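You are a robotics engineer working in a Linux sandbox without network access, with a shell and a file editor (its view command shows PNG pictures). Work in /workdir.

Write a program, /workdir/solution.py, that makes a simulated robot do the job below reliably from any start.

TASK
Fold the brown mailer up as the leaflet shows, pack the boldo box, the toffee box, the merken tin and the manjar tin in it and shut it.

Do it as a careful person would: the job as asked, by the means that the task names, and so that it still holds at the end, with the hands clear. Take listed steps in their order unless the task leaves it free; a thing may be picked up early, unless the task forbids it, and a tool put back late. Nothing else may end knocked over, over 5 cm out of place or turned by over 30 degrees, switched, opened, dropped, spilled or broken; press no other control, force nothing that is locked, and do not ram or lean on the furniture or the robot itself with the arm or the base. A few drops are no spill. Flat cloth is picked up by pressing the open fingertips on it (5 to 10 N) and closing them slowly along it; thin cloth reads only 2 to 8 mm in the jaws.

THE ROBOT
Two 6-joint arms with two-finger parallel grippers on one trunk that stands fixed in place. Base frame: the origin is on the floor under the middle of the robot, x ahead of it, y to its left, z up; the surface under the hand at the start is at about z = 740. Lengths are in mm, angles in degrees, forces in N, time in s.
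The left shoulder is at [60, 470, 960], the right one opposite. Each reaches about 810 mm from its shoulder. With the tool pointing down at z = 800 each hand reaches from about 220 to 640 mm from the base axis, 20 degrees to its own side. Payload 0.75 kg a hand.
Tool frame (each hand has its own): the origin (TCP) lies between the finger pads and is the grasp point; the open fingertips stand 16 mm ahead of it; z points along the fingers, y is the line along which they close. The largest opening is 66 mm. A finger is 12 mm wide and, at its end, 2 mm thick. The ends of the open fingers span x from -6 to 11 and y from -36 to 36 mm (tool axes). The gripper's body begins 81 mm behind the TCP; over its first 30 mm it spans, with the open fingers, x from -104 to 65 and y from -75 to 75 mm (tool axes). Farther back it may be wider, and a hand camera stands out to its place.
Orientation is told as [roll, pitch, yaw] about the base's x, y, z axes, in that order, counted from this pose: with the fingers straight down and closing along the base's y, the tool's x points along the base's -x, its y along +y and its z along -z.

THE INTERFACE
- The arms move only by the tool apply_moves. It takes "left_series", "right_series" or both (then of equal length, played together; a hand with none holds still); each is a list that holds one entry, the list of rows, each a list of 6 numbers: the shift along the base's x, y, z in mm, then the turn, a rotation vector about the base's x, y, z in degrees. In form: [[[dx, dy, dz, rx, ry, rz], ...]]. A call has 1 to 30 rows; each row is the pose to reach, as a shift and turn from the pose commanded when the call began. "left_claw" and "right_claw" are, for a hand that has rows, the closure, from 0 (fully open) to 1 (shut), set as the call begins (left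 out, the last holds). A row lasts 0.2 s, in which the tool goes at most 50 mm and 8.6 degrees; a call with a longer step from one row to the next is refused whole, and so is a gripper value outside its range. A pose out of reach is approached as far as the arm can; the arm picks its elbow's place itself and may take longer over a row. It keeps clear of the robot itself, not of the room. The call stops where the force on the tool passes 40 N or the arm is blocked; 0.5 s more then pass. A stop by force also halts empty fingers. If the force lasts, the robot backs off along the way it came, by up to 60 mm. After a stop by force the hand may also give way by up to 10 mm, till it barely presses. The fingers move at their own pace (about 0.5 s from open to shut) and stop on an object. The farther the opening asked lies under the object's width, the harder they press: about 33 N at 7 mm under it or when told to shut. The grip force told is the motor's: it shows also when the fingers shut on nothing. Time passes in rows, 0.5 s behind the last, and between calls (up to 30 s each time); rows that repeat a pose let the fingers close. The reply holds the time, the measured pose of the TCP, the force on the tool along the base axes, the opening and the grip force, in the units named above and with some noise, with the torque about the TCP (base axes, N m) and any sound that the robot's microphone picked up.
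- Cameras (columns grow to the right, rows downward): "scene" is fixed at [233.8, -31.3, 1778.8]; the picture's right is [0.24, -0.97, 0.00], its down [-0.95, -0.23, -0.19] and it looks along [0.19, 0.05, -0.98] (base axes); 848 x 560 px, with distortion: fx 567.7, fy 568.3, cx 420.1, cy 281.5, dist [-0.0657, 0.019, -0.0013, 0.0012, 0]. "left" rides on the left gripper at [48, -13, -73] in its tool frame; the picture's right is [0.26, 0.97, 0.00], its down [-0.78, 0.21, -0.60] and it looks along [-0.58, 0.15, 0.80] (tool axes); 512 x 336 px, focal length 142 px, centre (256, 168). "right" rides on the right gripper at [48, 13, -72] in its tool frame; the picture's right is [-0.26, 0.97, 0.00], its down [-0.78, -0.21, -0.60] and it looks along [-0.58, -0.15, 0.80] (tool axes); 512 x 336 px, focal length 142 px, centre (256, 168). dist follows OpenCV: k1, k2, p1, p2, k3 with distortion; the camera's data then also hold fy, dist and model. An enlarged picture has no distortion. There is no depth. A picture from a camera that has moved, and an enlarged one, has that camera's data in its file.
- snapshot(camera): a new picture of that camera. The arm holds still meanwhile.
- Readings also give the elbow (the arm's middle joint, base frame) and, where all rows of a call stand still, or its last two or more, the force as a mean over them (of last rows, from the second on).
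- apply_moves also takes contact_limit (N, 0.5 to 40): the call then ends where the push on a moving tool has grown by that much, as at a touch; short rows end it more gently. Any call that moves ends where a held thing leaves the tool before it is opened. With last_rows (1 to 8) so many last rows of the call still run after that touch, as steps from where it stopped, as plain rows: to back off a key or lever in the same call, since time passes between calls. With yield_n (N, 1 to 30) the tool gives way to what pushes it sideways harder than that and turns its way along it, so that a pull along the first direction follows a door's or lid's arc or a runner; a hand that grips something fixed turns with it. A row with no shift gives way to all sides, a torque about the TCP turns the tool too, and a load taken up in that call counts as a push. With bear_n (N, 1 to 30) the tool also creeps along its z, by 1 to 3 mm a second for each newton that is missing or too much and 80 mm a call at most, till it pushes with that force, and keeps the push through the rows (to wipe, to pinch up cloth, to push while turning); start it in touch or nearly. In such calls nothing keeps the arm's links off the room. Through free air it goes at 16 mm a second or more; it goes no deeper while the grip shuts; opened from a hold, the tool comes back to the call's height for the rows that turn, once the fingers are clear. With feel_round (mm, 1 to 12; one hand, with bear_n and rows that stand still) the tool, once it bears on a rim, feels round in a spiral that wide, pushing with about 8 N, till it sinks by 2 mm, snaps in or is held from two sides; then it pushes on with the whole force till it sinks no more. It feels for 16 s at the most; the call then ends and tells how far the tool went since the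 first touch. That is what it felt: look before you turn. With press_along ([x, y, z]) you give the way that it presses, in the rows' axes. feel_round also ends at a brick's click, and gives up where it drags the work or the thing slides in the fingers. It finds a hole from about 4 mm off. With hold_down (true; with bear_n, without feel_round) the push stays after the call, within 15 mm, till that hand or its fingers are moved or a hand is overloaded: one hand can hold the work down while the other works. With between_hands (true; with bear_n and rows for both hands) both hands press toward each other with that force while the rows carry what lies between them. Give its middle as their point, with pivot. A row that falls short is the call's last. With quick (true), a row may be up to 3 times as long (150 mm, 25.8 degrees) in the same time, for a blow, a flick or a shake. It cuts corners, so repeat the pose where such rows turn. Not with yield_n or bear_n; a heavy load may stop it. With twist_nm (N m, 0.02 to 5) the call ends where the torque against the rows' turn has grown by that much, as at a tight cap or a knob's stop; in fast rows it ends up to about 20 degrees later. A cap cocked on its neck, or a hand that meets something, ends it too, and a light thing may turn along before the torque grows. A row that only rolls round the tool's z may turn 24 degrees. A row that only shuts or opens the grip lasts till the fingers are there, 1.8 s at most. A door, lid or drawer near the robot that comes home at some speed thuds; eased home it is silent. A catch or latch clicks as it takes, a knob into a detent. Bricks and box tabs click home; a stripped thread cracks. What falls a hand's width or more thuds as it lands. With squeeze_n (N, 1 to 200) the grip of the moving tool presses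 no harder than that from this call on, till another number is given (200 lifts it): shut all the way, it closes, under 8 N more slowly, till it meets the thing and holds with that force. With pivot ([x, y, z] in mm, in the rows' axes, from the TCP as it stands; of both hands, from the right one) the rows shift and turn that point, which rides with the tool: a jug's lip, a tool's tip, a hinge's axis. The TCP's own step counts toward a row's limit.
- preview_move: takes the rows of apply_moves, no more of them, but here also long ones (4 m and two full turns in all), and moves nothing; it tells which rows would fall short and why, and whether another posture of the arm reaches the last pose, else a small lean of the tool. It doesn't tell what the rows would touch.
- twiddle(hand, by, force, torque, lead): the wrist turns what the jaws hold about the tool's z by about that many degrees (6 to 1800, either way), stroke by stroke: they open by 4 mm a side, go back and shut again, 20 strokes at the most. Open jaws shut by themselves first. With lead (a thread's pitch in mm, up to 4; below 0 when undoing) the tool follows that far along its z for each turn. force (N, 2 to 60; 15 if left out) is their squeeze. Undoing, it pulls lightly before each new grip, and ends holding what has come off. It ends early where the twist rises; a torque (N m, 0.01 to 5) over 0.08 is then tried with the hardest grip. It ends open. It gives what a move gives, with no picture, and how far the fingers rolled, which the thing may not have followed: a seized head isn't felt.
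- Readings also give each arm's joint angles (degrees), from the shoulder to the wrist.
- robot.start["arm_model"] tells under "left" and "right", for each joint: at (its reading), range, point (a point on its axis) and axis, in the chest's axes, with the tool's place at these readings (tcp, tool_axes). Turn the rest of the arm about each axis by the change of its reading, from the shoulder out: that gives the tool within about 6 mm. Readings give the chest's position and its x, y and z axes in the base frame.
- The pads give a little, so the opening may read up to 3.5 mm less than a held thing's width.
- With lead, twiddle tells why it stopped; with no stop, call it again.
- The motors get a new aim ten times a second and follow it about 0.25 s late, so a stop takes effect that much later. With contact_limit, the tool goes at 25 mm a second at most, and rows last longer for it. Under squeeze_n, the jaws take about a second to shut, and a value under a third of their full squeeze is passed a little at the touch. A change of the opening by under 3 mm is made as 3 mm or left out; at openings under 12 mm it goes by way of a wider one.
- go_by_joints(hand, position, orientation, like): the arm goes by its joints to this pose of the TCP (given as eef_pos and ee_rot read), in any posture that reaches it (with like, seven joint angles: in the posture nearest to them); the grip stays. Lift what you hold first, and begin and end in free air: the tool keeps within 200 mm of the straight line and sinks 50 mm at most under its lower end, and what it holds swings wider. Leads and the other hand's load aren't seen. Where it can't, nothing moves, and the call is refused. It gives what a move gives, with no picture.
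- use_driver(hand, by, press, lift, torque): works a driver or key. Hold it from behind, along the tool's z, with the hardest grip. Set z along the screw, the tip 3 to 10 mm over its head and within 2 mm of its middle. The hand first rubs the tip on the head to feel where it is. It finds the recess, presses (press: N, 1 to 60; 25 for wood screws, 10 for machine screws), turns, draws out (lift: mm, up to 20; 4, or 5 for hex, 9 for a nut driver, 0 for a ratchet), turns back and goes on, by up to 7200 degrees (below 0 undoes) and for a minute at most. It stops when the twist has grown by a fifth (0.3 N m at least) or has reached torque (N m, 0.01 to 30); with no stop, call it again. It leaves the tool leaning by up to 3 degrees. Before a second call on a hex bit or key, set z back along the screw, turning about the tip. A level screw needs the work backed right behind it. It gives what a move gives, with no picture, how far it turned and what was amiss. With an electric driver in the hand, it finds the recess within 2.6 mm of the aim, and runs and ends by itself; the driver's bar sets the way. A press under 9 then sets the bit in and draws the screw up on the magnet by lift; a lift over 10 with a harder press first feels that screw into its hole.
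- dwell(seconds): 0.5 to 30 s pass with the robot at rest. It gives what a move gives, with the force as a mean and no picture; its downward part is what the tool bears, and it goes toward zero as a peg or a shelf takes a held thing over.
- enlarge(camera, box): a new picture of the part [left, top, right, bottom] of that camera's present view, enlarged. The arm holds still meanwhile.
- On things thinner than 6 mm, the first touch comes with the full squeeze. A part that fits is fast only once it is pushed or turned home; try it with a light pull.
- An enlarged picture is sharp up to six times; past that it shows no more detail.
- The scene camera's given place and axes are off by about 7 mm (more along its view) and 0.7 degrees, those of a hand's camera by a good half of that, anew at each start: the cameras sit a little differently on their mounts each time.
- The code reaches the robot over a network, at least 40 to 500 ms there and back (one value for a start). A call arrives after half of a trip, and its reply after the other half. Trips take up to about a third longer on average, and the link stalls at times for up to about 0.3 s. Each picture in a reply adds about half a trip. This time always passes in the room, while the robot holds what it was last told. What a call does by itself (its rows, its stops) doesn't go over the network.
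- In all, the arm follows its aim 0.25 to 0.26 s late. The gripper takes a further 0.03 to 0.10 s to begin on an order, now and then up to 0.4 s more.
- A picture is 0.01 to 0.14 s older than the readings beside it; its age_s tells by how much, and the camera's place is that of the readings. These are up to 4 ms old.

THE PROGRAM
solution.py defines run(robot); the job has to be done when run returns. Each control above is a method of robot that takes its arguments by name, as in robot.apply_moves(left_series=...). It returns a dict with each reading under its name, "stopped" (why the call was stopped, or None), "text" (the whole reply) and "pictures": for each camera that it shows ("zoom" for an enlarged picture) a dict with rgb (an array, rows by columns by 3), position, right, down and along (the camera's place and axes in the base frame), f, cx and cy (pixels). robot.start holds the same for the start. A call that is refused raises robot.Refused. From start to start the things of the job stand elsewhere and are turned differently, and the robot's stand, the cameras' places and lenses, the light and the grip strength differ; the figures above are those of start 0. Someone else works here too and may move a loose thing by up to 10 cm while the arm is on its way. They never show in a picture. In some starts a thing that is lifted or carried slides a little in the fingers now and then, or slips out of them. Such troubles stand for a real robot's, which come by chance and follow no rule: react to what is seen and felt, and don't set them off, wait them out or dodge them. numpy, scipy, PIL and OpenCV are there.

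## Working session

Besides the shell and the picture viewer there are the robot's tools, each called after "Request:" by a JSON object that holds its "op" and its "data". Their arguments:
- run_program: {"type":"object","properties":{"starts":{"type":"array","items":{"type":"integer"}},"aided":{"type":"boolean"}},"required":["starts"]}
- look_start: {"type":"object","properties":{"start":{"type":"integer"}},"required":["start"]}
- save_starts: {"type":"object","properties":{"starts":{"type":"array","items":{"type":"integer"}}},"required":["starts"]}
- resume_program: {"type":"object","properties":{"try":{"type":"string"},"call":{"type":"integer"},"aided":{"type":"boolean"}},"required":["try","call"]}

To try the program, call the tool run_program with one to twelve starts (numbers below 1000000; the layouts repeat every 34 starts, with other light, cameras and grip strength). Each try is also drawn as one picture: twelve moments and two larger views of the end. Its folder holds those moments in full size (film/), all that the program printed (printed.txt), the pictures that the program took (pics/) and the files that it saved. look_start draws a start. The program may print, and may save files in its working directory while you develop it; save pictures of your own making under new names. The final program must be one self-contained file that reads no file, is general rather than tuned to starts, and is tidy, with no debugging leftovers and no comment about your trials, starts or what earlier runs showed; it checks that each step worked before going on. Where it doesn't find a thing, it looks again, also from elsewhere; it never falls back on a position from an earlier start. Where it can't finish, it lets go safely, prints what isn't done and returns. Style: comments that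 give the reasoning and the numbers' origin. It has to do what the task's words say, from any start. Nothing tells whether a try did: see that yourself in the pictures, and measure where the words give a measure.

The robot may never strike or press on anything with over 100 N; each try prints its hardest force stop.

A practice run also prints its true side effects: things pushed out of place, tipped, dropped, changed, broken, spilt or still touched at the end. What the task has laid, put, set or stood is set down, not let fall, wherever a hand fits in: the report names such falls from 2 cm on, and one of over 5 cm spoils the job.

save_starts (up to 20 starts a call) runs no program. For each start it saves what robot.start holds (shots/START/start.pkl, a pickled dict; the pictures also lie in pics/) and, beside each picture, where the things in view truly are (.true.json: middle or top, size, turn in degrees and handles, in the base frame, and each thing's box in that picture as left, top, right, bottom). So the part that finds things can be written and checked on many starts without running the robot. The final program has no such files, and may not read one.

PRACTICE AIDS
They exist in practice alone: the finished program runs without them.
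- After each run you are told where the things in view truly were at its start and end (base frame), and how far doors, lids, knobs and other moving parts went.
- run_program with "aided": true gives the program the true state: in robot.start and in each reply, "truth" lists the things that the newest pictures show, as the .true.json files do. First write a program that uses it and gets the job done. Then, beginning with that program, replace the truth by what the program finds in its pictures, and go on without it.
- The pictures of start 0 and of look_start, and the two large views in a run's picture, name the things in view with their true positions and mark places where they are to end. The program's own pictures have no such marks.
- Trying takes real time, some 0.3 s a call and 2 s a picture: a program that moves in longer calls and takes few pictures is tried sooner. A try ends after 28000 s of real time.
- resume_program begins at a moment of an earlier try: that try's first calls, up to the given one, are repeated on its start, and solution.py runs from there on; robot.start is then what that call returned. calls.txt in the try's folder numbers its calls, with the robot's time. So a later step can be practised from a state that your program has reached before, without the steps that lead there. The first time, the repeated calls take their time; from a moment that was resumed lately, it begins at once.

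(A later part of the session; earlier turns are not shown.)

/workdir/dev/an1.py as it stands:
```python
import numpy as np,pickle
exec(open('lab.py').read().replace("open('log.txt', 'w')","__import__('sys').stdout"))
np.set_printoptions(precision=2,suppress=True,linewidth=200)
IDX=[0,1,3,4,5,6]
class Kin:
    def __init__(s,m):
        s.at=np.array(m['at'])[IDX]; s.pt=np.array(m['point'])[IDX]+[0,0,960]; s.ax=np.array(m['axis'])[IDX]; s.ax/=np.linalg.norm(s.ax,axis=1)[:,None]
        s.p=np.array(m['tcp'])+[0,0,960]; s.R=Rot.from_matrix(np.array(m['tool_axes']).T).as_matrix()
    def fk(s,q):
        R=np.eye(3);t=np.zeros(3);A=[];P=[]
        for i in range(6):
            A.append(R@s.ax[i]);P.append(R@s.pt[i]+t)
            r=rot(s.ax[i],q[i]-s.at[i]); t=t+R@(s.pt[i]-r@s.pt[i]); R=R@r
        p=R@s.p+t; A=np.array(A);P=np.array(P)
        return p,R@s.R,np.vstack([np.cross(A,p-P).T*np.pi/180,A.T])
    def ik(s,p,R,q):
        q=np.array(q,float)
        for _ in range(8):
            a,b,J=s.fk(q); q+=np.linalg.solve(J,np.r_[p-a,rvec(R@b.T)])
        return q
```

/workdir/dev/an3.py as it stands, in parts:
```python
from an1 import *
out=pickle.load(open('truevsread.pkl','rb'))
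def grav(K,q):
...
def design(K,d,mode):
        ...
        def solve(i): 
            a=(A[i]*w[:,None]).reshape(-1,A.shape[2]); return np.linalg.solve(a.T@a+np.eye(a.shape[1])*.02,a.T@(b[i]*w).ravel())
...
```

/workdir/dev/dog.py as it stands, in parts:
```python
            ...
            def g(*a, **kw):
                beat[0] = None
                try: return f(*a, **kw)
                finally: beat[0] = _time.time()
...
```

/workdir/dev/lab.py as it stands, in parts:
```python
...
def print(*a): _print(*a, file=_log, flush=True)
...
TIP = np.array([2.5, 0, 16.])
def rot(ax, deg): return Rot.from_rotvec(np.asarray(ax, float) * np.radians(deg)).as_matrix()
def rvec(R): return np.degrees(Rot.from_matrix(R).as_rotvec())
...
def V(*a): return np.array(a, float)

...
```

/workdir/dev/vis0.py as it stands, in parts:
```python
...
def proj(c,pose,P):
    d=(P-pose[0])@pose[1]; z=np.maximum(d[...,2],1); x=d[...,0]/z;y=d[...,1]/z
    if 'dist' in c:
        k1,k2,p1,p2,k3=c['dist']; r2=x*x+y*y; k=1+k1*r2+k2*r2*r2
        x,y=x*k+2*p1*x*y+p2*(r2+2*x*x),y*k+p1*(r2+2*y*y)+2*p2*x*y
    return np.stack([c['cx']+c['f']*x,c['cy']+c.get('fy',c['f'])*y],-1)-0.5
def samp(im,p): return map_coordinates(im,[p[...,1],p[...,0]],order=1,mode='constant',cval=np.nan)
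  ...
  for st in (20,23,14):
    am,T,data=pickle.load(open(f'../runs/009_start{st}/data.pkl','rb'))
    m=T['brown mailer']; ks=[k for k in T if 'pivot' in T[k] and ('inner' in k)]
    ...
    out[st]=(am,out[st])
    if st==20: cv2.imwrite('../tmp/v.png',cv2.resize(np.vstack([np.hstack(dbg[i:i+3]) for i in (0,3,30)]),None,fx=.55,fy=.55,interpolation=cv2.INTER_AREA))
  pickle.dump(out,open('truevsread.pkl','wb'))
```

```bash
cd /workdir/dev && cat > an5.py <<'EOF'
from vis0 import *
from an3 import design
out=pickle.load(open('truevsread.pkl','rb'))
S=[]
for st,(am,ds) in out.items():
    data=pickle.load(open(f'../runs/009_start{st}/data.pkl','rb'))[2]
    for h in ('left','right'):
        K=Kin(am[h]); D=[d for d in ds if d['h']==h and d['n']>120 and d['med']<.2]
        A=np.array([design(K,d,'gb') for d in D]); b=np.array([np.r_[d['e'],rvec(d['dR'])] for d in D]); w=np.array([1,1,1,4,4,4.])
        sd=np.r_[1,1,1,3,3,3,4,4,4,.4,.4,.4,.1,.3,.5,.5,.5,3,3,3,.5,.5,.5]
        a=(A*w[:,None]).reshape(-1,A.shape[2])/.5; H=a.T@a+np.diag(1/sd**2); x=np.linalg.solve(H,a.T@(b*w).ravel()/.5)
        print(st,h,np.round(x,1),'sd',np.sqrt(np.diag(np.linalg.inv(H)))[6:9])
        cp=np.mean([d['camp'] for d in D],0); cR=D[0]['camR']; r=rot(x[9:12],1)
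        cp2=TIP+x[6:9]+r@(cp-TIP)
        ims=np.array([d['pic']['rgb'].astype('f4').mean(2) for d in data if d['h']==h and d['pic'] is not None])
        c=[d['pic'] for d in data if d['h']==h and d['pic'] is not None][0]
        S.append((h,cp2,r@cR,np.percentile(ims,75,axis=0),{k:c[k] for k in ('f','cx','cy')},cp,cR)); print('   cam',cp,cp2,c['f'])
# silhouette: hull of a frustum per finger
def finger(P,sg,half=33):
    x0,x1,t,X0,X1,T,zt=P
    return np.array([[x,sg*(half+y),z] for z,xs,ys in ((zt,(x0,x1),(0,t)),(-34,(X0,X1),(0,T))) for x in xs for y in ys])
E=[(0,2),(0,1),(1,3),(2,3),(0,4),(1,5),(2,6),(3,7)]
P0=np.array([-3,8,2,-22,24,16,16.])
def edges(P,pose,c):
    o=[]
    for sg in (1,-1):
        F=finger(P,sg); q=proj(c,pose,F); hull=list(cv2.convexHull(q.astype('f4'),returnPoints=False)[:,0]); cen=q.mean(0)
        for i,j in zip(hull,hull[1:]+hull[:1]):
            if (min(i,j),max(i,j)) in E:
                i,j=min(i,j),max(i,j); d=q[j]-q[i]; l=np.linalg.norm(d); n=V(d[1],-d[0])/l; n*=np.sign(n@(q[i]-cen))
                for t in (np.linspace(.05,.75,15) if j>3 else np.linspace(.25,.75,int(l/2.5))): o.append((sg,i,j,t,n))
    return o
def pts(P,pose,c,o):
    F={sg:finger(P,sg) for sg in (1,-1)}
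    return proj(c,pose,np.array([F[sg][i]*(1-t)+F[sg][j]*t for sg,i,j,t,n in o]))
x=np.r_[P0,np.zeros(36)]
def pose(x,k): y=x[7+6*k:13+6*k]; return S[k][1]+y[:3],rot(y[3:],1)@S[k][2]
for rg in (10,6,3,2,2):
    Ob=[]
    for k,s in enumerate(S):
        o=edges(x[:7],pose(x,k),s[4]); a=pts(x[:7],pose(x,k),s[4],o); n=np.array([e[4] for e in o]); ks=np.arange(-rg-1,rg+1.01,.1)
        f=samp(s[3],a[:,None]+ks[None,:,None]*n[:,None]); g=np.nan_to_num(f[:,20:]-f[:,:-20]); Ob.append((o,n,a+n*ks[10:-10][g.argmax(1)][:,None]))
    r=least_squares(lambda x:np.r_[np.concatenate([((pts(x[:7],pose(x,k),S[k][4],o)-tg)*n).sum(1)/.3 for k,(o,n,tg) in enumerate(Ob)]),x[7:]/np.tile([.7,.7,.7,.2,.2,.2],6),(x[6]-16)/.3],x,loss='soft_l1'); x=r.x
print('finger',x[:7],'res',np.median(np.abs(r.fun))*.3);print(x[7:].reshape(6,6))
ims=[]
for k in (0,1):
    s=S[k]; im=cv2.cvtColor(cv2.resize(s[3].astype('u1'),None,fx=4,fy=4,interpolation=cv2.INTER_CUBIC),cv2.COLOR_GRAY2BGR)
    for q in pts(x[:7],pose(x,k),s[4],Ob[k][0]): cv2.circle(im,tuple(np.int32(q*4+1.5)),2,(0,0,255),-1)
    ims.append(im[420:900,400:1700])
cv2.imwrite('../tmp/v.png',np.vstack(ims))
EOF
python3 an5.py
```

```text
20 left [ 0.5  0.7 -0.9 -1.5 -1.7 -2.5  2.2  0.1  2.   0.2  0.2  0.  -0.   0.2  0.2  0.  -0.1 -7.1 -1.7  0.5 -0.  -0.3 -0.2] sd [0.15 0.14 0.42]
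   cam [ 48.15 -12.97 -72.57] [ 49.99 -12.53 -70.76] 142.1
20 right [ 0.7  0.1 -0.2 -2.1 -0.2  1.2  1.9  1.2  2.4  0.  -0.3  0.  -0.   0.2  0.2 -0.  -0.1  2.   1.9  0.2  0.  -0.1 -0.1] sd [0.17 0.16 0.44]
   cam [ 48.1   13.36 -72.98] [ 50.47  14.54 -70.29] 142.1
23 left [ 0.2  0.6 -0.4 -0.9 -0.2  5.4 -4.3 -2.5  5.3  0.4  0.1 -0.1 -0.1  0.3  0.1 -0.2 -0.1  3.6 -2.6  2.2 -0.2 -0.6  0.1] sd [0.16 0.15 0.43]
   cam [ 48.5  -12.78 -72.74] [ 44.01 -14.77 -67.57] 142.1
23 right [ -0.6   0.7  -1.    1.5  -4.2   0.5  -0.5   2.5  -3.9  -0.1   0.4   0.   -0.1   0.4   0.3  -0.1  -0.  -15.2  -0.5   2.4   0.2  -0.    0.1] sd [0.15 0.14 0.43]
   cam [ 47.84  12.56 -73.2 ] [ 46.73  14.85 -77.37] 142.1
14 left [-0.9  0.6 -1.1  3.  -0.8  0.6 -4.2  3.4  5.5 -0.1  0.1 -0.  -0.1  0.2  0.  -0.  -0.1 -4.   0.3 -0.7 -0.2 -0.1  0.1] sd [0.16 0.15 0.43]
   cam [ 48.53 -12.52 -72.73] [ 44.14  -9.23 -67.33] 142.1
14 right [-0.6  0.1 -0.6  1.8 -1.7  0.3 -2.3 -1.9  1.7  0.1  0.2  0.  -0.   0.2  0.2 -0.   0.1 -8.2 -0.5 -0.7  0.2  0.2  0.1] sd [0.16 0.16 0.44]
   cam [ 47.84  12.4  -73.16] [ 45.25  10.69 -71.6 ] 142.1
Still running in the background as job /tmp/bash_jobs.1000/81b3011f9879 (pid 1942).
```

View /workdir/tmp/v.png

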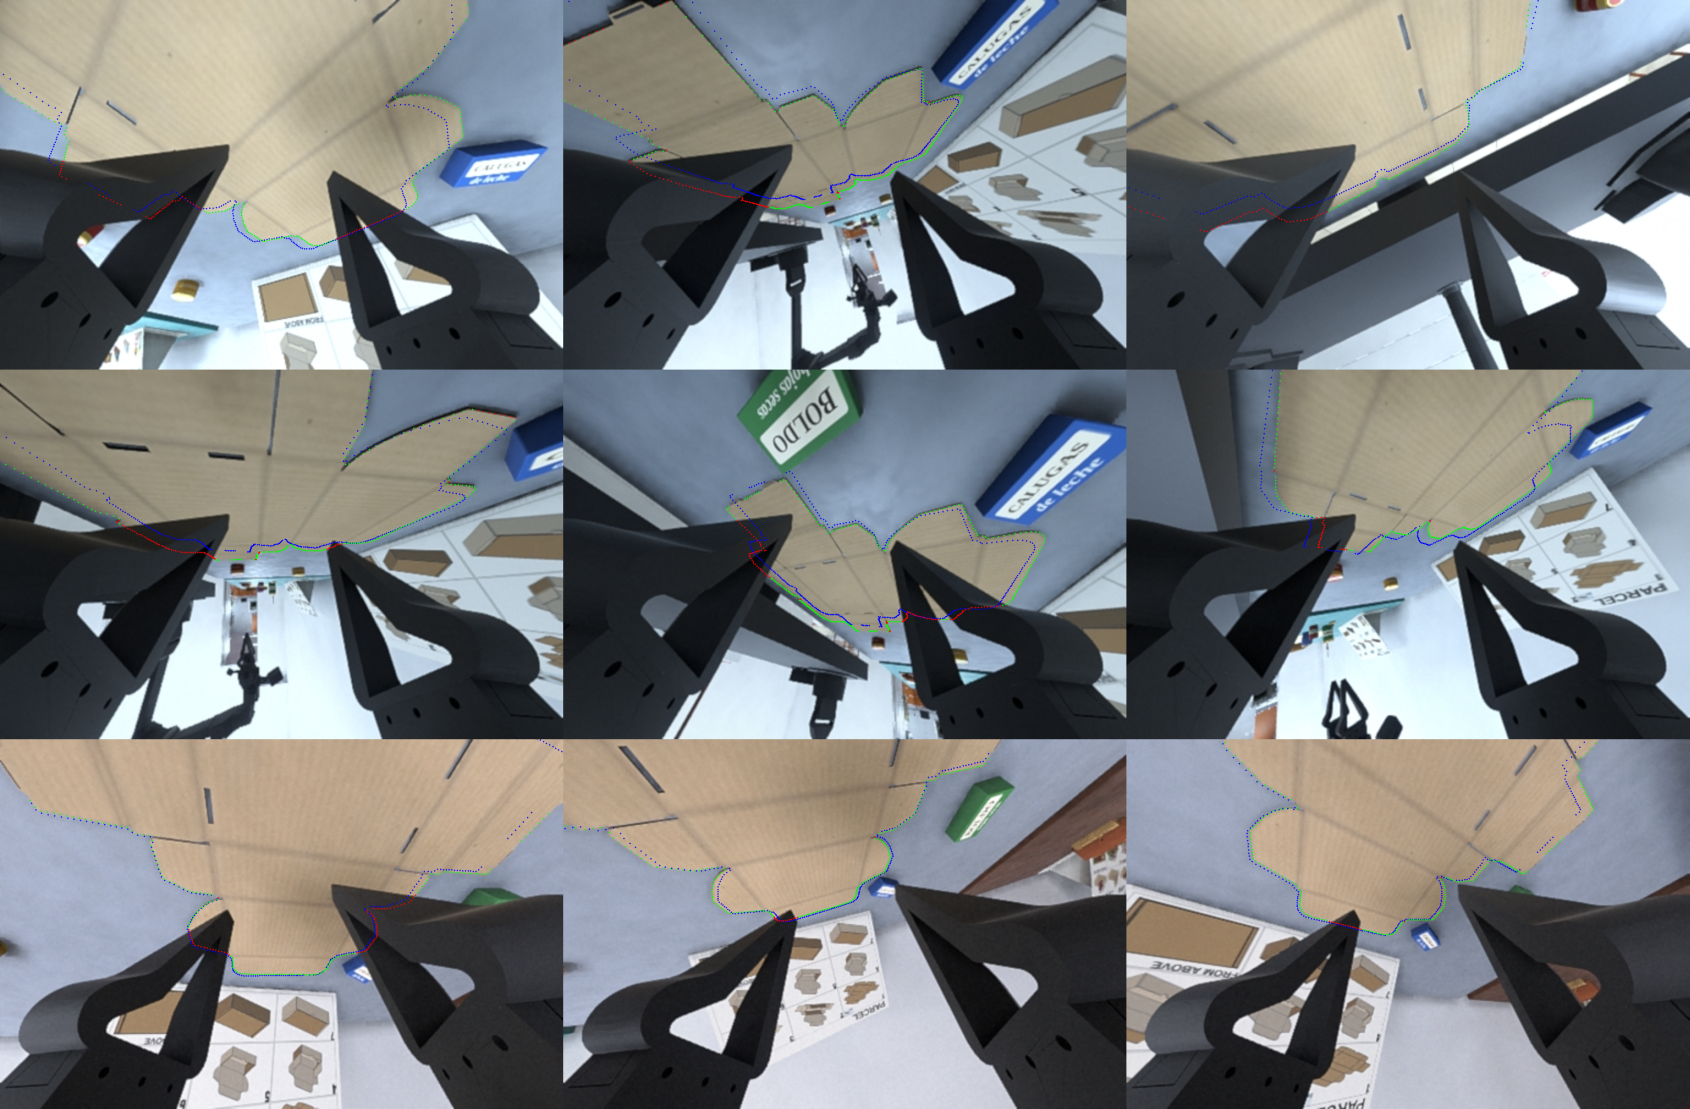

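```bash
kill -- -$(cat /tmp/bash_jobs.1000/81b3011f9879/pid) 2>/dev/null; cd /workdir; ls; ls dev runs; ps aux | grep python | head
```

```text
dev
pics
runs
shots
solution.py
start0
tmp
dev:
an1.py
an2.py
an3.py
an4.py
an5.py
dog.py
e1.py
fric.pkl
ikpart.py
kin.py
lab.py
last.sh
mont.py
plan.py
truevsread.pkl
vis0.py

runs:
003_start10
004_start35
005_start20
006_start20
007_start20
008_start14
008_start20
008_start23
009_start14
009_start20
009_start23
agent     1945  101  0.0      0     0 ?        Z    23:34  13:57 [python3.13] <defunct>
agent     1977  0.0  0.0   4148  2616 ?        R    23:47   0:00 grep python
```

```bash
cd /workdir/dev; cat lab.py; cat dog.py; cat an1.py; cat vis0.py
```

```text
import numpy as np, cv2, pickle, time
from scipy.spatial.transform import Rotation as Rot
np.set_printoptions(precision=1, suppress=True, linewidth=200)
X, Y, Z = np.eye(3)
_log = open('log.txt', 'w')
_print = print
def print(*a): _print(*a, file=_log, flush=True)
R0 = np.diag([-1., 1, -1])
TIP = np.array([2.5, 0, 16.])
def rot(ax, deg): return Rot.from_rotvec(np.asarray(ax, float) * np.radians(deg)).as_matrix()
def rvec(R): return np.degrees(Rot.from_matrix(R).as_rotvec())
def tool(az, tilt, spin=0): return rot(Z, az) @ rot(Y, -tilt) @ R0 @ rot(Z, spin)
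def V(*a): return np.array(a, float)

class Lab:
    def __init__(s, robot, cmd=None):
        s.robot = robot; s.take(robot.start); s.T = {}
        s.cmd = {h: (s.p[h].copy(), s.R[h].copy() if robot.start['t'] > 0 else R0.copy()) for h in ('left', 'right')}
        s.take(robot.start)
    def take(s, r):
        if 'left_eef_pos' in r:
            s.r = r
            s.p = {h: np.array(r[h + '_eef_pos']) for h in ('left', 'right')}
            s.R = {h: Rot.from_euler('xyz', r[h + '_ee_rot'], degrees=True).as_matrix() @ R0 for h in ('left', 'right')}
        if r.get('truth') and hasattr(s, 'T'):
            for t in r['truth']: s.T[t['name'].replace('brown mailer ', '')] = t
        return r
    def tip(s, h): return s.p[h] + s.R[h] @ TIP
    def ctip(s, h): return s.cmd[h][0] + s.cmd[h][1] @ TIP
    def go(s, left=None, right=None, speed=150, claw={}, hold=0, **kw):
        """left/right: list of (tip, R or None) way points"""
        ways = {h: w for h, w in (('left', left), ('right', right)) if w is not None}
        n = max(len(w) for w in ways.values())
        cur = {h: (s.ctip(h), s.cmd[h][1]) for h in ways}
        rows = {h: [] for h in ways}
        for i in range(n):
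            nxt = {}
            for h, w in ways.items():
                p, R = w[min(i, len(w) - 1)]
                nxt[h] = (cur[h][0] if p is None else np.array(p, float), cur[h][1] if R is None else R)
            k = max(max(np.linalg.norm(nxt[h][0] - cur[h][0]) / (speed * .2), np.linalg.norm(rvec(nxt[h][1] @ cur[h][1].T)) / 8) for h in ways)
            k = max(1, int(np.ceil(k - 1e-6)))
            for h in ways:
                dv = rvec(nxt[h][1] @ cur[h][1].T)
                for j in range(1, k + 1):
                    R = rot(dv, j / k) @ cur[h][1]
                    rows[h].append((cur[h][0] + (nxt[h][0] - cur[h][0]) * j / k - R @ TIP, R))
            cur = nxt
        for h in ways: rows[h] += [rows[h][-1]] * hold
        N = len(rows[h])
        for a in range(0, N, 30):
            args = dict(kw)
            for h in ways:
                p0, Rc = s.cmd[h]
                args[h + '_series'] = [[[float(x) for x in (*(p - p0), *rvec(R @ Rc.T))] for p, R in rows[h][a:a + 30]]]
                if h in claw: args[h + '_claw'] = float(claw[h])
            r = s.take(s.robot.apply_moves(**args))
            for h in ways: s.cmd[h] = rows[h][a:a + 30][-1]
            extra = [l for l in r['text'].split('\n') if not l.startswith(('t:', 'stop', 'left_', 'right_', 'chest', 'left joints', 'right joints'))]
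            if extra: print('   !', extra)
            if 'out of reach' in r['text']: raise RuntimeError(r['text'][-300:])
            if r['stopped']:
                print('STOPPED', r['stopped'][:110])
                for h in ways: s.cmd[h] = (s.p[h].copy(), s.R[h].copy())
                break
        return r
    def show(s, tag, hs=('left', 'right')):
        print(f"[{s.r['t']:.0f}] {tag}", *[f"| {h[0]} tip {s.tip(h)} err {s.tip(h) - s.ctip(h)} rot {rvec(s.R[h] @ s.cmd[h][1].T)} F {np.array(s.r[h + '_contact_force'])} w {s.r[h + '_gripper_width']}" for h in hs])
    def snap(s, cam='scene'): return s.take(s.robot.snapshot(camera=cam))['pictures'][cam]
    def zoom(s, P, half=150, cam='scene'):
        p = s.robot.start['pictures']['scene'] if 'scene' in s.robot.start['pictures'] else s.snap()
        d = np.array(P) - p['position']; z = d @ p['along']
        c = V(p['cx'] + p['f'] * (d @ p['right']) / z, p['cy'] + p['f'] * (d @ p['down']) / z); w = half * p['f'] / z
        return s.take(s.robot.enlarge(camera=cam, box=[int(c[0] - 1.5 * w), int(c[1] - w), int(c[0] + 1.5 * w), int(c[1] + w)]))['pictures']['zoom']
    def angles(s, tag=''):
        m = s.T['brown mailer']
        print('   >>', tag, m['centre'], m['yaw'], m['tilt'], {k.replace('left', 'L').replace('right', 'R'): t['now'] for k, t in sorted(s.T.items()) if abs(t.get('now', 0)) > 0.4})
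    def M(s, u, v, z=0):
        m = s.T['brown mailer']
        return V(*m['centre'][:2], 740) + rot(Z, m['yaw'] + 90) @ V(u, v, z)

    def touch(s, h, depth=25, press=0, lim=6):
        r = s.go(**{h: [(s.ctip(h) - depth * Z, None)]}, speed=10, contact_limit=lim)
        z = s.tip(h)[2]; s.show('touch', [h])
        if press: s.go(**{h: [(s.ctip(h) - press * Z, None)]}, speed=20, hold=1); s.show('press', [h])
        return z

import threading as _th, os as _os, sys as _sys, time as _time, faulthandler as _fh
_inner_run = run
def run(robot):
    """practice only: end the process if it computes for 120 s without a call, or runs past the limit"""
    beat = [_time.time()]; t0 = _time.time()
    class Watched:
        def __getattr__(s, k):
            f = getattr(robot, k)
            if k in ('start', 'Refused'): return f
            def g(*a, **kw):
                beat[0] = None
                try: return f(*a, **kw)
                finally: beat[0] = _time.time()
            return g
    def dog():
        while True:
            _time.sleep(2); b = beat[0]
            if (b and _time.time() - b > 120) or _time.time() - t0 > globals().get('LIMIT', 900):
                _fh.dump_traceback(file=open('dog.txt', 'w')); _os._exit(3)
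    _th.Thread(target=dog, daemon=True).start()
    _inner_run(Watched())
import numpy as np,pickle
exec(open('lab.py').read().replace("open('log.txt', 'w')","__import__('sys').stdout"))
np.set_printoptions(precision=2,suppress=True,linewidth=200)
IDX=[0,1,3,4,5,6]
class Kin:
    def __init__(s,m):
        s.at=np.array(m['at'])[IDX]; s.pt=np.array(m['point'])[IDX]+[0,0,960]; s.ax=np.array(m['axis'])[IDX]; s.ax/=np.linalg.norm(s.ax,axis=1)[:,None]
        s.p=np.array(m['tcp'])+[0,0,960]; s.R=Rot.from_matrix(np.array(m['tool_axes']).T).as_matrix()
    def fk(s,q):
        R=np.eye(3);t=np.zeros(3);A=[];P=[]
        for i in range(6):
            A.append(R@s.ax[i]);P.append(R@s.pt[i]+t)
            r=rot(s.ax[i],q[i]-s.at[i]); t=t+R@(s.pt[i]-r@s.pt[i]); R=R@r
        p=R@s.p+t; A=np.array(A);P=np.array(P)
        return p,R@s.R,np.vstack([np.cross(A,p-P).T*np.pi/180,A.T])
    def ik(s,p,R,q):
        q=np.array(q,float)
        for _ in range(8):
            a,b,J=s.fk(q); q+=np.linalg.solve(J,np.r_[p-a,rvec(R@b.T)])
        return q
from an1 import *
from scipy.optimize import least_squares
from scipy.ndimage import map_coordinates
HALF=[(276.5,0),(276.5,66),(274.9,74),(270.3,80.8),(263.5,85.4),(255.5,87),(225,87),(225,92),(218,92.5),(200,141),(164,141),(141,127),(129.5,116.5),(122,107),(117.5,96),(115,100),(112.5,102),(111,127),(97,151),(64,151),(59.5,146.5),(57.5,146.5),(57.5,161.5),(53.5,163),(50,224.5),(-50,224.5),(-53.5,163),(-57.5,161.5),(-57.5,146.5),(-59.5,146.5),(-64,151),(-97,151),(-111,127),(-112.5,102),(-114,100),(-114,11),(-106,7),(-104,0)]
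OUT=np.array(HALF+[(u,-v) for u,v in HALF[-2:0:-1]])
def samples(poly,step=4):
    P=[];N=[]
    for a,b in zip(poly,np.roll(poly,-1,0)):
        l=np.linalg.norm(b-a); k=int(l/step)
        for t in (np.arange(k)+.5)/max(k,1):
            p=a+(b-a)*t
            if abs(p[1])>224 and 15<abs(p[0])<44: continue
            P.append(p);N.append([(b-a)[1]/l,-(b-a)[0]/l])
    return np.array(P),np.array(N)
SP,SN=samples(OUT)
def cam(c): return np.array(c['position'],float),Rot.from_matrix(np.c_[c['right'],c['down'],c['along']]).as_matrix()
def proj(c,pose,P):
    d=(P-pose[0])@pose[1]; z=np.maximum(d[...,2],1); x=d[...,0]/z;y=d[...,1]/z
    if 'dist' in c:
        k1,k2,p1,p2,k3=c['dist']; r2=x*x+y*y; k=1+k1*r2+k2*r2*r2
        x,y=x*k+2*p1*x*y+p2*(r2+2*x*x),y*k+p1*(r2+2*y*y)+2*p2*x*y
    return np.stack([c['cx']+c['f']*x,c['cy']+c.get('fy',c['f'])*y],-1)-0.5
def samp(im,p): return map_coordinates(im,[p[...,1],p[...,0]],order=1,mode='constant',cval=np.nan)
def fit(c,W,dbg=None,ranges=(14,8,4,2.5,2.5)):
    rgb=c['rgb'].astype('f4'); s=rgb.sum(2)+30
    chroma=(rgb[...,0]-rgb[...,2])/s
    card=np.clip(chroma/0.12,0,1)*(s>200)
    dark=cv2.dilate(cv2.morphologyEx((s<230).astype('u1'),cv2.MORPH_OPEN,np.ones((5,5),'u1')),np.ones((5,5),'u1')).astype('f4')
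    feat=(rgb[...,0]-0.75*rgb[...,2]); feat/=np.median(feat[card>.8])
    P=W(SP);Pn=W(SP+SN*.5); p0,R0_=cam(c); piv=p0+R0_[:,2]*80
    def pose(x): r=rot(x[3:],1); return piv+r@(p0-piv)+x[:3],r@R0_
    x=np.zeros(6)
    for rg in ranges:
        a=proj(c,pose(x),P); t=np.roll(a,-1,0)-np.roll(a,1,0); T=W(SP+np.c_[-SN[:,1],SN[:,0]]*.5)
        t=proj(c,pose(x),T)-a; t/=np.linalg.norm(t,axis=1)[:,None]+1e-9; n=np.c_[t[:,1],-t[:,0]]; n*=np.sign((n*(proj(c,pose(x),Pn)-a)).sum(1))[:,None]
        ks=np.arange(-rg-1,rg+1.01,.25); Q=a[:,None]+ks[None,:,None]*n[:,None]
        f=samp(feat if rg<5 else card,Q); g=np.nan_to_num(f[:,:-8]-f[:,8:])*(np.nan_to_num(samp(dark,Q),nan=1)[:,4:-4]<.1); k2=ks[4:-4]
        i=np.argmax(g-0.01*np.abs(k2),1); gm=g[np.arange(len(g)),i]; w=np.clip(g-.7*gm[:,None],0,None)*(np.abs(k2-k2[i][:,None])<1.5); off=(w*k2).sum(1)/(w.sum(1)+1e-9)
        ok=(gm>.35)&(((P-pose(x)[0])@pose(x)[1][:,2])>30); tg=a+n*off[:,None]
        if ok.sum()<20: return None
        r=least_squares(lambda x:np.r_[((proj(c,pose(x),P[ok])-tg[ok])*n[ok]).sum(1),x[:3]/30,x[3:]/10],x,loss='soft_l1' if rg>5 else 'cauchy',f_scale=max(.3,rg/8)); x=r.x
    res=r.fun[:-6]; C=np.linalg.inv(r.jac.T@r.jac)*.3**2
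    if dbg is not None:
        im=cv2.resize(c['rgb'][...,::-1],None,fx=2,fy=2)
        for q in proj(c,cam(c),P): cv2.circle(im,tuple(np.int32(np.clip(q*2+1,-9,5000))),1,(255,0,0),-1)
        for q,o in zip(proj(c,pose(x),P),ok): cv2.circle(im,tuple(np.int32(np.clip(q*2+1,-9,5000))),1,(0,255,0) if o else (0,0,255),-1)
        dbg.append(im)
    return pose(x),(np.abs(res)<.7).sum(),np.median(np.abs(res)),np.sqrt(np.diag(C))
if __name__=='__main__':
  out={}
  for st in (20,23,14):
    am,T,data=pickle.load(open(f'../runs/009_start{st}/data.pkl','rb'))
    m=T['brown mailer']; ks=[k for k in T if 'pivot' in T[k] and ('inner' in k)]
    d=np.array(T['left inner wall']['centre'])-T['right inner wall']['centre']; yaw=np.degrees(np.arctan2(-d[0],d[1]))
    W=lambda P:np.c_[P,np.full(len(P),2.8)]@rot(Z,yaw).T+[*m['centre'][:2],740]
    dbg=[]; out[st]=[]
    for d in data:
        if d['pic'] is None: continue
        h=d['h'];r=d['r'];c=d['pic']; f=fit(c,W,dbg)
        if f is None: continue
        (p,R),n,med,sd=f; p0,Rc=cam(c)
        pr=np.array(r[h+'_eef_pos']); Rr=Rot.from_euler('xyz',r[h+'_ee_rot'],degrees=True).as_matrix()@R0
        dR=R@Rc.T; tip=pr+Rr@TIP; e=p+dR@(tip-p0)-tip
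        if st==20: print(st,h,n,'%.2f'%med,'tip',np.round(e,1),'rot',np.round(rvec(dR),1),'tool',np.round(Rr.T@rvec(dR),1),'sd %.1f'%sd[:3].max())
        out[st].append(dict(h=h,q=np.array(r[h+'_joint angles'])[IDX],pr=pr,Rr=Rr,e=e,dR=dR,n=n,med=med,sd=sd,cmd=d['cmd'],camp=Rr.T@(p0-pr),camR=Rr.T@Rc))
    out[st]=(am,out[st])
    if st==20: cv2.imwrite('../tmp/v.png',cv2.resize(np.vstack([np.hstack(dbg[i:i+3]) for i in (0,3,30)]),None,fx=.55,fy=.55,interpolation=cv2.INTER_AREA))
  pickle.dump(out,open('truevsread.pkl','wb'))
```

View /workdir/start0/pics/000_scene.png

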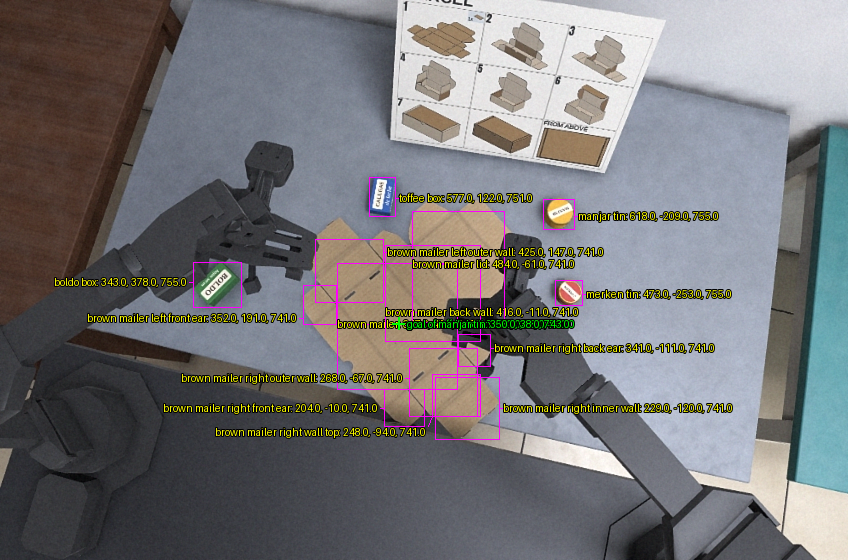

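```bash
cd /workdir; ls runs/004_start35/pics runs/008_start20 ; cat dev/an3.py dev/an4.py dev/e1.py dev/mont.py; python3 dev/mont.py runs/004_start35 'pics/0*_zoom' 3 560
```

```text
runs/004_start35/pics:
000_left.json
000_left.png
000_right.json
000_right.png
000_scene.json
000_scene.png
002_scene.json
002_scene.png
003_zoom.json
003_zoom.png
004_zoom.json
004_zoom.png
007_zoom.json
007_zoom.png
010_zoom.json
010_zoom.png
012_zoom.json
012_zoom.png
015_zoom.json
015_zoom.png

runs/008_start20:
log.txt
pics
printed.txt
solution.py
from an1 import *
out=pickle.load(open('truevsread.pkl','rb'))
def grav(K,q):
    # gravity torque per joint of a lumped arm (N m)
    R=np.eye(3);t=np.zeros(3);A=[];P=[]
    for i in range(6):
        A.append(R@K.ax[i]);P.append(R@K.pt[i]+t)
        r=rot(K.ax[i],q[i]-K.at[i]); t=t+R@(K.pt[i]-r@K.pt[i]); R=R@r
    p=R@K.p+t; Rt=R@K.R
    ms=[(1,.8,(P[1]+P[2])/2+(P[2]-P[1])*.2),(2,.35,(P[2]+P[3])/2),(3,.4,(P[3]+P[4])/2),(4,.15,P[4]+Rt[:,2]*45),(5,.65,p+Rt@V(-15,0,-105))]
    return np.array([sum(m*9.81*A[j]@np.cross((c-P[j])/1000,-Z) for k,m,c in ms if k>=j) for j in range(6)])
def design(K,d,mode):
    q=K.ik(d['pr'],d['Rr'],d['q']); p,R,J=K.fk(q); r=R@TIP
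    Jt=J.copy(); Jt[:3]+=np.cross(J[3:].T,r).T*np.pi/180
    C=np.zeros((6,6)); C[:3,:3]=R; C[3:,3:]=R
    g=grav(K,q); cols=[Jt,C]
    if 'g' in mode: cols.append(Jt[:,1:]*g[1:])
    if 's' in mode: cols.append(Jt[:,3:]*np.tanh(g[3:]/0.03))
    if 'q' in mode: cols.append(Jt*(q-[40,30,85,0,60,0])/100)
    if 'd' in mode: cols.append(Jt*np.clip((K.ik(*d['cmd'],q)-q+[0,.5,0,0,.9,0])/.2,-1,1))
    if 'b' in mode: cols.append(np.eye(6))
    return np.hstack(cols)
if __name__=='__main__':
 for mode in ('','g','gs','gq','gd','gsb'):
  print('mode',mode)
  for st,(am,ds) in out.items():
    for h in ('left','right'):
        K=Kin(am[h]); D=[d for d in ds if d['h']==h and d['n']>120 and d['med']<.2]
        A=np.array([design(K,d,mode) for d in D]); b=np.array([np.r_[d['e'],rvec(d['dR'])] for d in D]); w=np.array([1,1,1,4,4,4.])
        def solve(i): 
            a=(A[i]*w[:,None]).reshape(-1,A.shape[2]); return np.linalg.solve(a.T@a+np.eye(a.shape[1])*.02,a.T@(b[i]*w).ravel())
        cv=np.array([A[k]@solve(np.arange(len(D))!=k)-b[k] for k in range(len(D))])
        x=solve(np.arange(len(D)))
        print(' ',st,h[0],len(D),'cv rms',np.sqrt((cv**2).mean(0)), np.round(x,1) if mode in('g','gs') else '')
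from an3 import *
from scipy.optimize import least_squares
sets=[]
for st in (20,23,14):
    am,T,data=pickle.load(open(f'../runs/009_start{st}/data.pkl','rb'))
    for h in ('left','right'):
        K=Kin(am[h]); S=[];prev=None
        for d in data:
            if d['h']!=h: continue
            r=d['r']; q=np.array(r[h+'_joint angles'])[IDX]
            pr=np.array(r[h+'_eef_pos']); Rr=Rot.from_euler('xyz',r[h+'_ee_rot'],degrees=True).as_matrix()@R0
            p,R=d['cmd']
            if prev is not None:
                qq=prev[2];path=[];dv=rvec(R@prev[1].T);t0=prev[0]+prev[1]@TIP
                n=12 if d['pic'] is not None else 1
                for t in (np.arange(n)+1)/n:
                    Rt=rot(dv,t)@prev[1]; qq=K.ik(t0+(p+R@TIP-t0)*t-Rt@TIP,Rt,qq); path.append(qq)
                _,_,J=K.fk(qq); J[:3]+=np.cross(J[3:].T,R@TIP).T*np.pi/180
                S.append((np.array(path),grav(K,qq),J,R,np.r_[pr+Rr@TIP-p-R@TIP,rvec(Rr@R.T)]))
            prev=(p,R,K.ik(p,R,q))
        sets.append((st,h,S))
pickle.dump(sets,open('fric.pkl','wb'))
def pred(x,S):
    qa=S[0][0][0];o=[]
    for path,g,J,R,e in S:
        w=x[:6]+x[6]*np.abs(g)*[0,1,0,0,0,0]+x[7]*np.abs(g)*[0,0,1,0,0,0]
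        for q in path: qa=np.clip(qa,q-w,q+w)
        b=np.r_[0,x[8:13]*g[1:]]+np.r_[0,x[13:15],0,0,0]
        o.append(J@(qa-q+b)+np.r_[x[15:18],0,0,0]+np.r_[0,0,0,x[18:21]]+np.r_[0,0,0,R@x[21:24]]-e)
    return np.array(o)
for st,h,S in sets:
    x0=np.r_[.15,.6,.5,.3,.3,.3,np.zeros(18)]
    r=least_squares(lambda x:np.r_[(pred(x,S)*[1,1,1,3,3,3]).ravel(),(x-x0)*.3],x0,loss='soft_l1')
    print(st,h[0],'w',r.x[:8],'sag',r.x[8:15],'c',r.x[15:],'rms',np.sqrt((pred(r.x,S)**2).mean(0)),'raw',np.std([s[4] for s in S],0))
print(np.array([s[1] for s in sets[0][2]])[::6])
LIMIT = 700
def run(robot):
    L = Lab(robot); M = L.M
    rng = np.random.default_rng(1); data = []
    def rec(h, pic=None):
        data.append(dict(h=h, cmd=L.cmd[h], r={k: v for k, v in L.r.items() if k not in ('pictures', 'truth', 'text')}, pic=pic))
    park = {'left': V(330, 400, 960), 'right': V(330, -400, 960)}
    L.go(left=[(park['left'], R0)], right=[(park['right'], R0)], speed=200)
    L.zoom(M(80, 0), 220)
    try:
        for h in ('left', 'right'):
            for p, rv in PLAN[h]:
                L.go(**{h: [(p, rot(rv, 1))]}, speed=200); rec(h, L.snap(h))
                L.go(**{h: [(L.ctip(h) + rng.uniform(-8, 8, 3), None)]}, speed=60); rec(h)
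            L.go(**{h: [(L.ctip(h) + 50 * Z, None), (park[h], R0)]}, speed=200)
    except RuntimeError as e: print(e)
    pickle.dump((robot.start['arm_model'], L.T, data), open('data.pkl', 'wb'))
"""montage of a run's pictures: mont.py rundir pattern cols width [first last]"""
import sys,glob,cv2,numpy as np,os
d,pat,cols,w=sys.argv[1],sys.argv[2],int(sys.argv[3]),int(sys.argv[4])
fs=sorted(f for p in pat.split(',') for f in glob.glob(f'{d}/{p}.png'))
if len(sys.argv)>5: fs=fs[int(sys.argv[5]):int(sys.argv[6]) if len(sys.argv)>6 else None]
h=w*2//3; ims=[]
for f in fs:
    im=cv2.imread(f); k=min(w/im.shape[1],h/im.shape[0]); im=cv2.resize(im,None,fx=k,fy=k,interpolation=cv2.INTER_AREA if k<1 else cv2.INTER_CUBIC)
    im=(255*(im/255.)**0.8).astype(np.uint8)
    o=np.zeros((h,w,3),np.uint8); o[:im.shape[0],:im.shape[1]]=im[:h,:w]
    cv2.putText(o,os.path.basename(f)[:-4],(3,14),0,0.5,(0,255,255),1); ims.append(o)
while len(ims)%cols: ims.append(ims[0]*0)
cv2.imwrite('/workdir/tmp/v.png',np.vstack([np.hstack(ims[i:i+cols]) for i in range(0,len(ims),cols)]))
```

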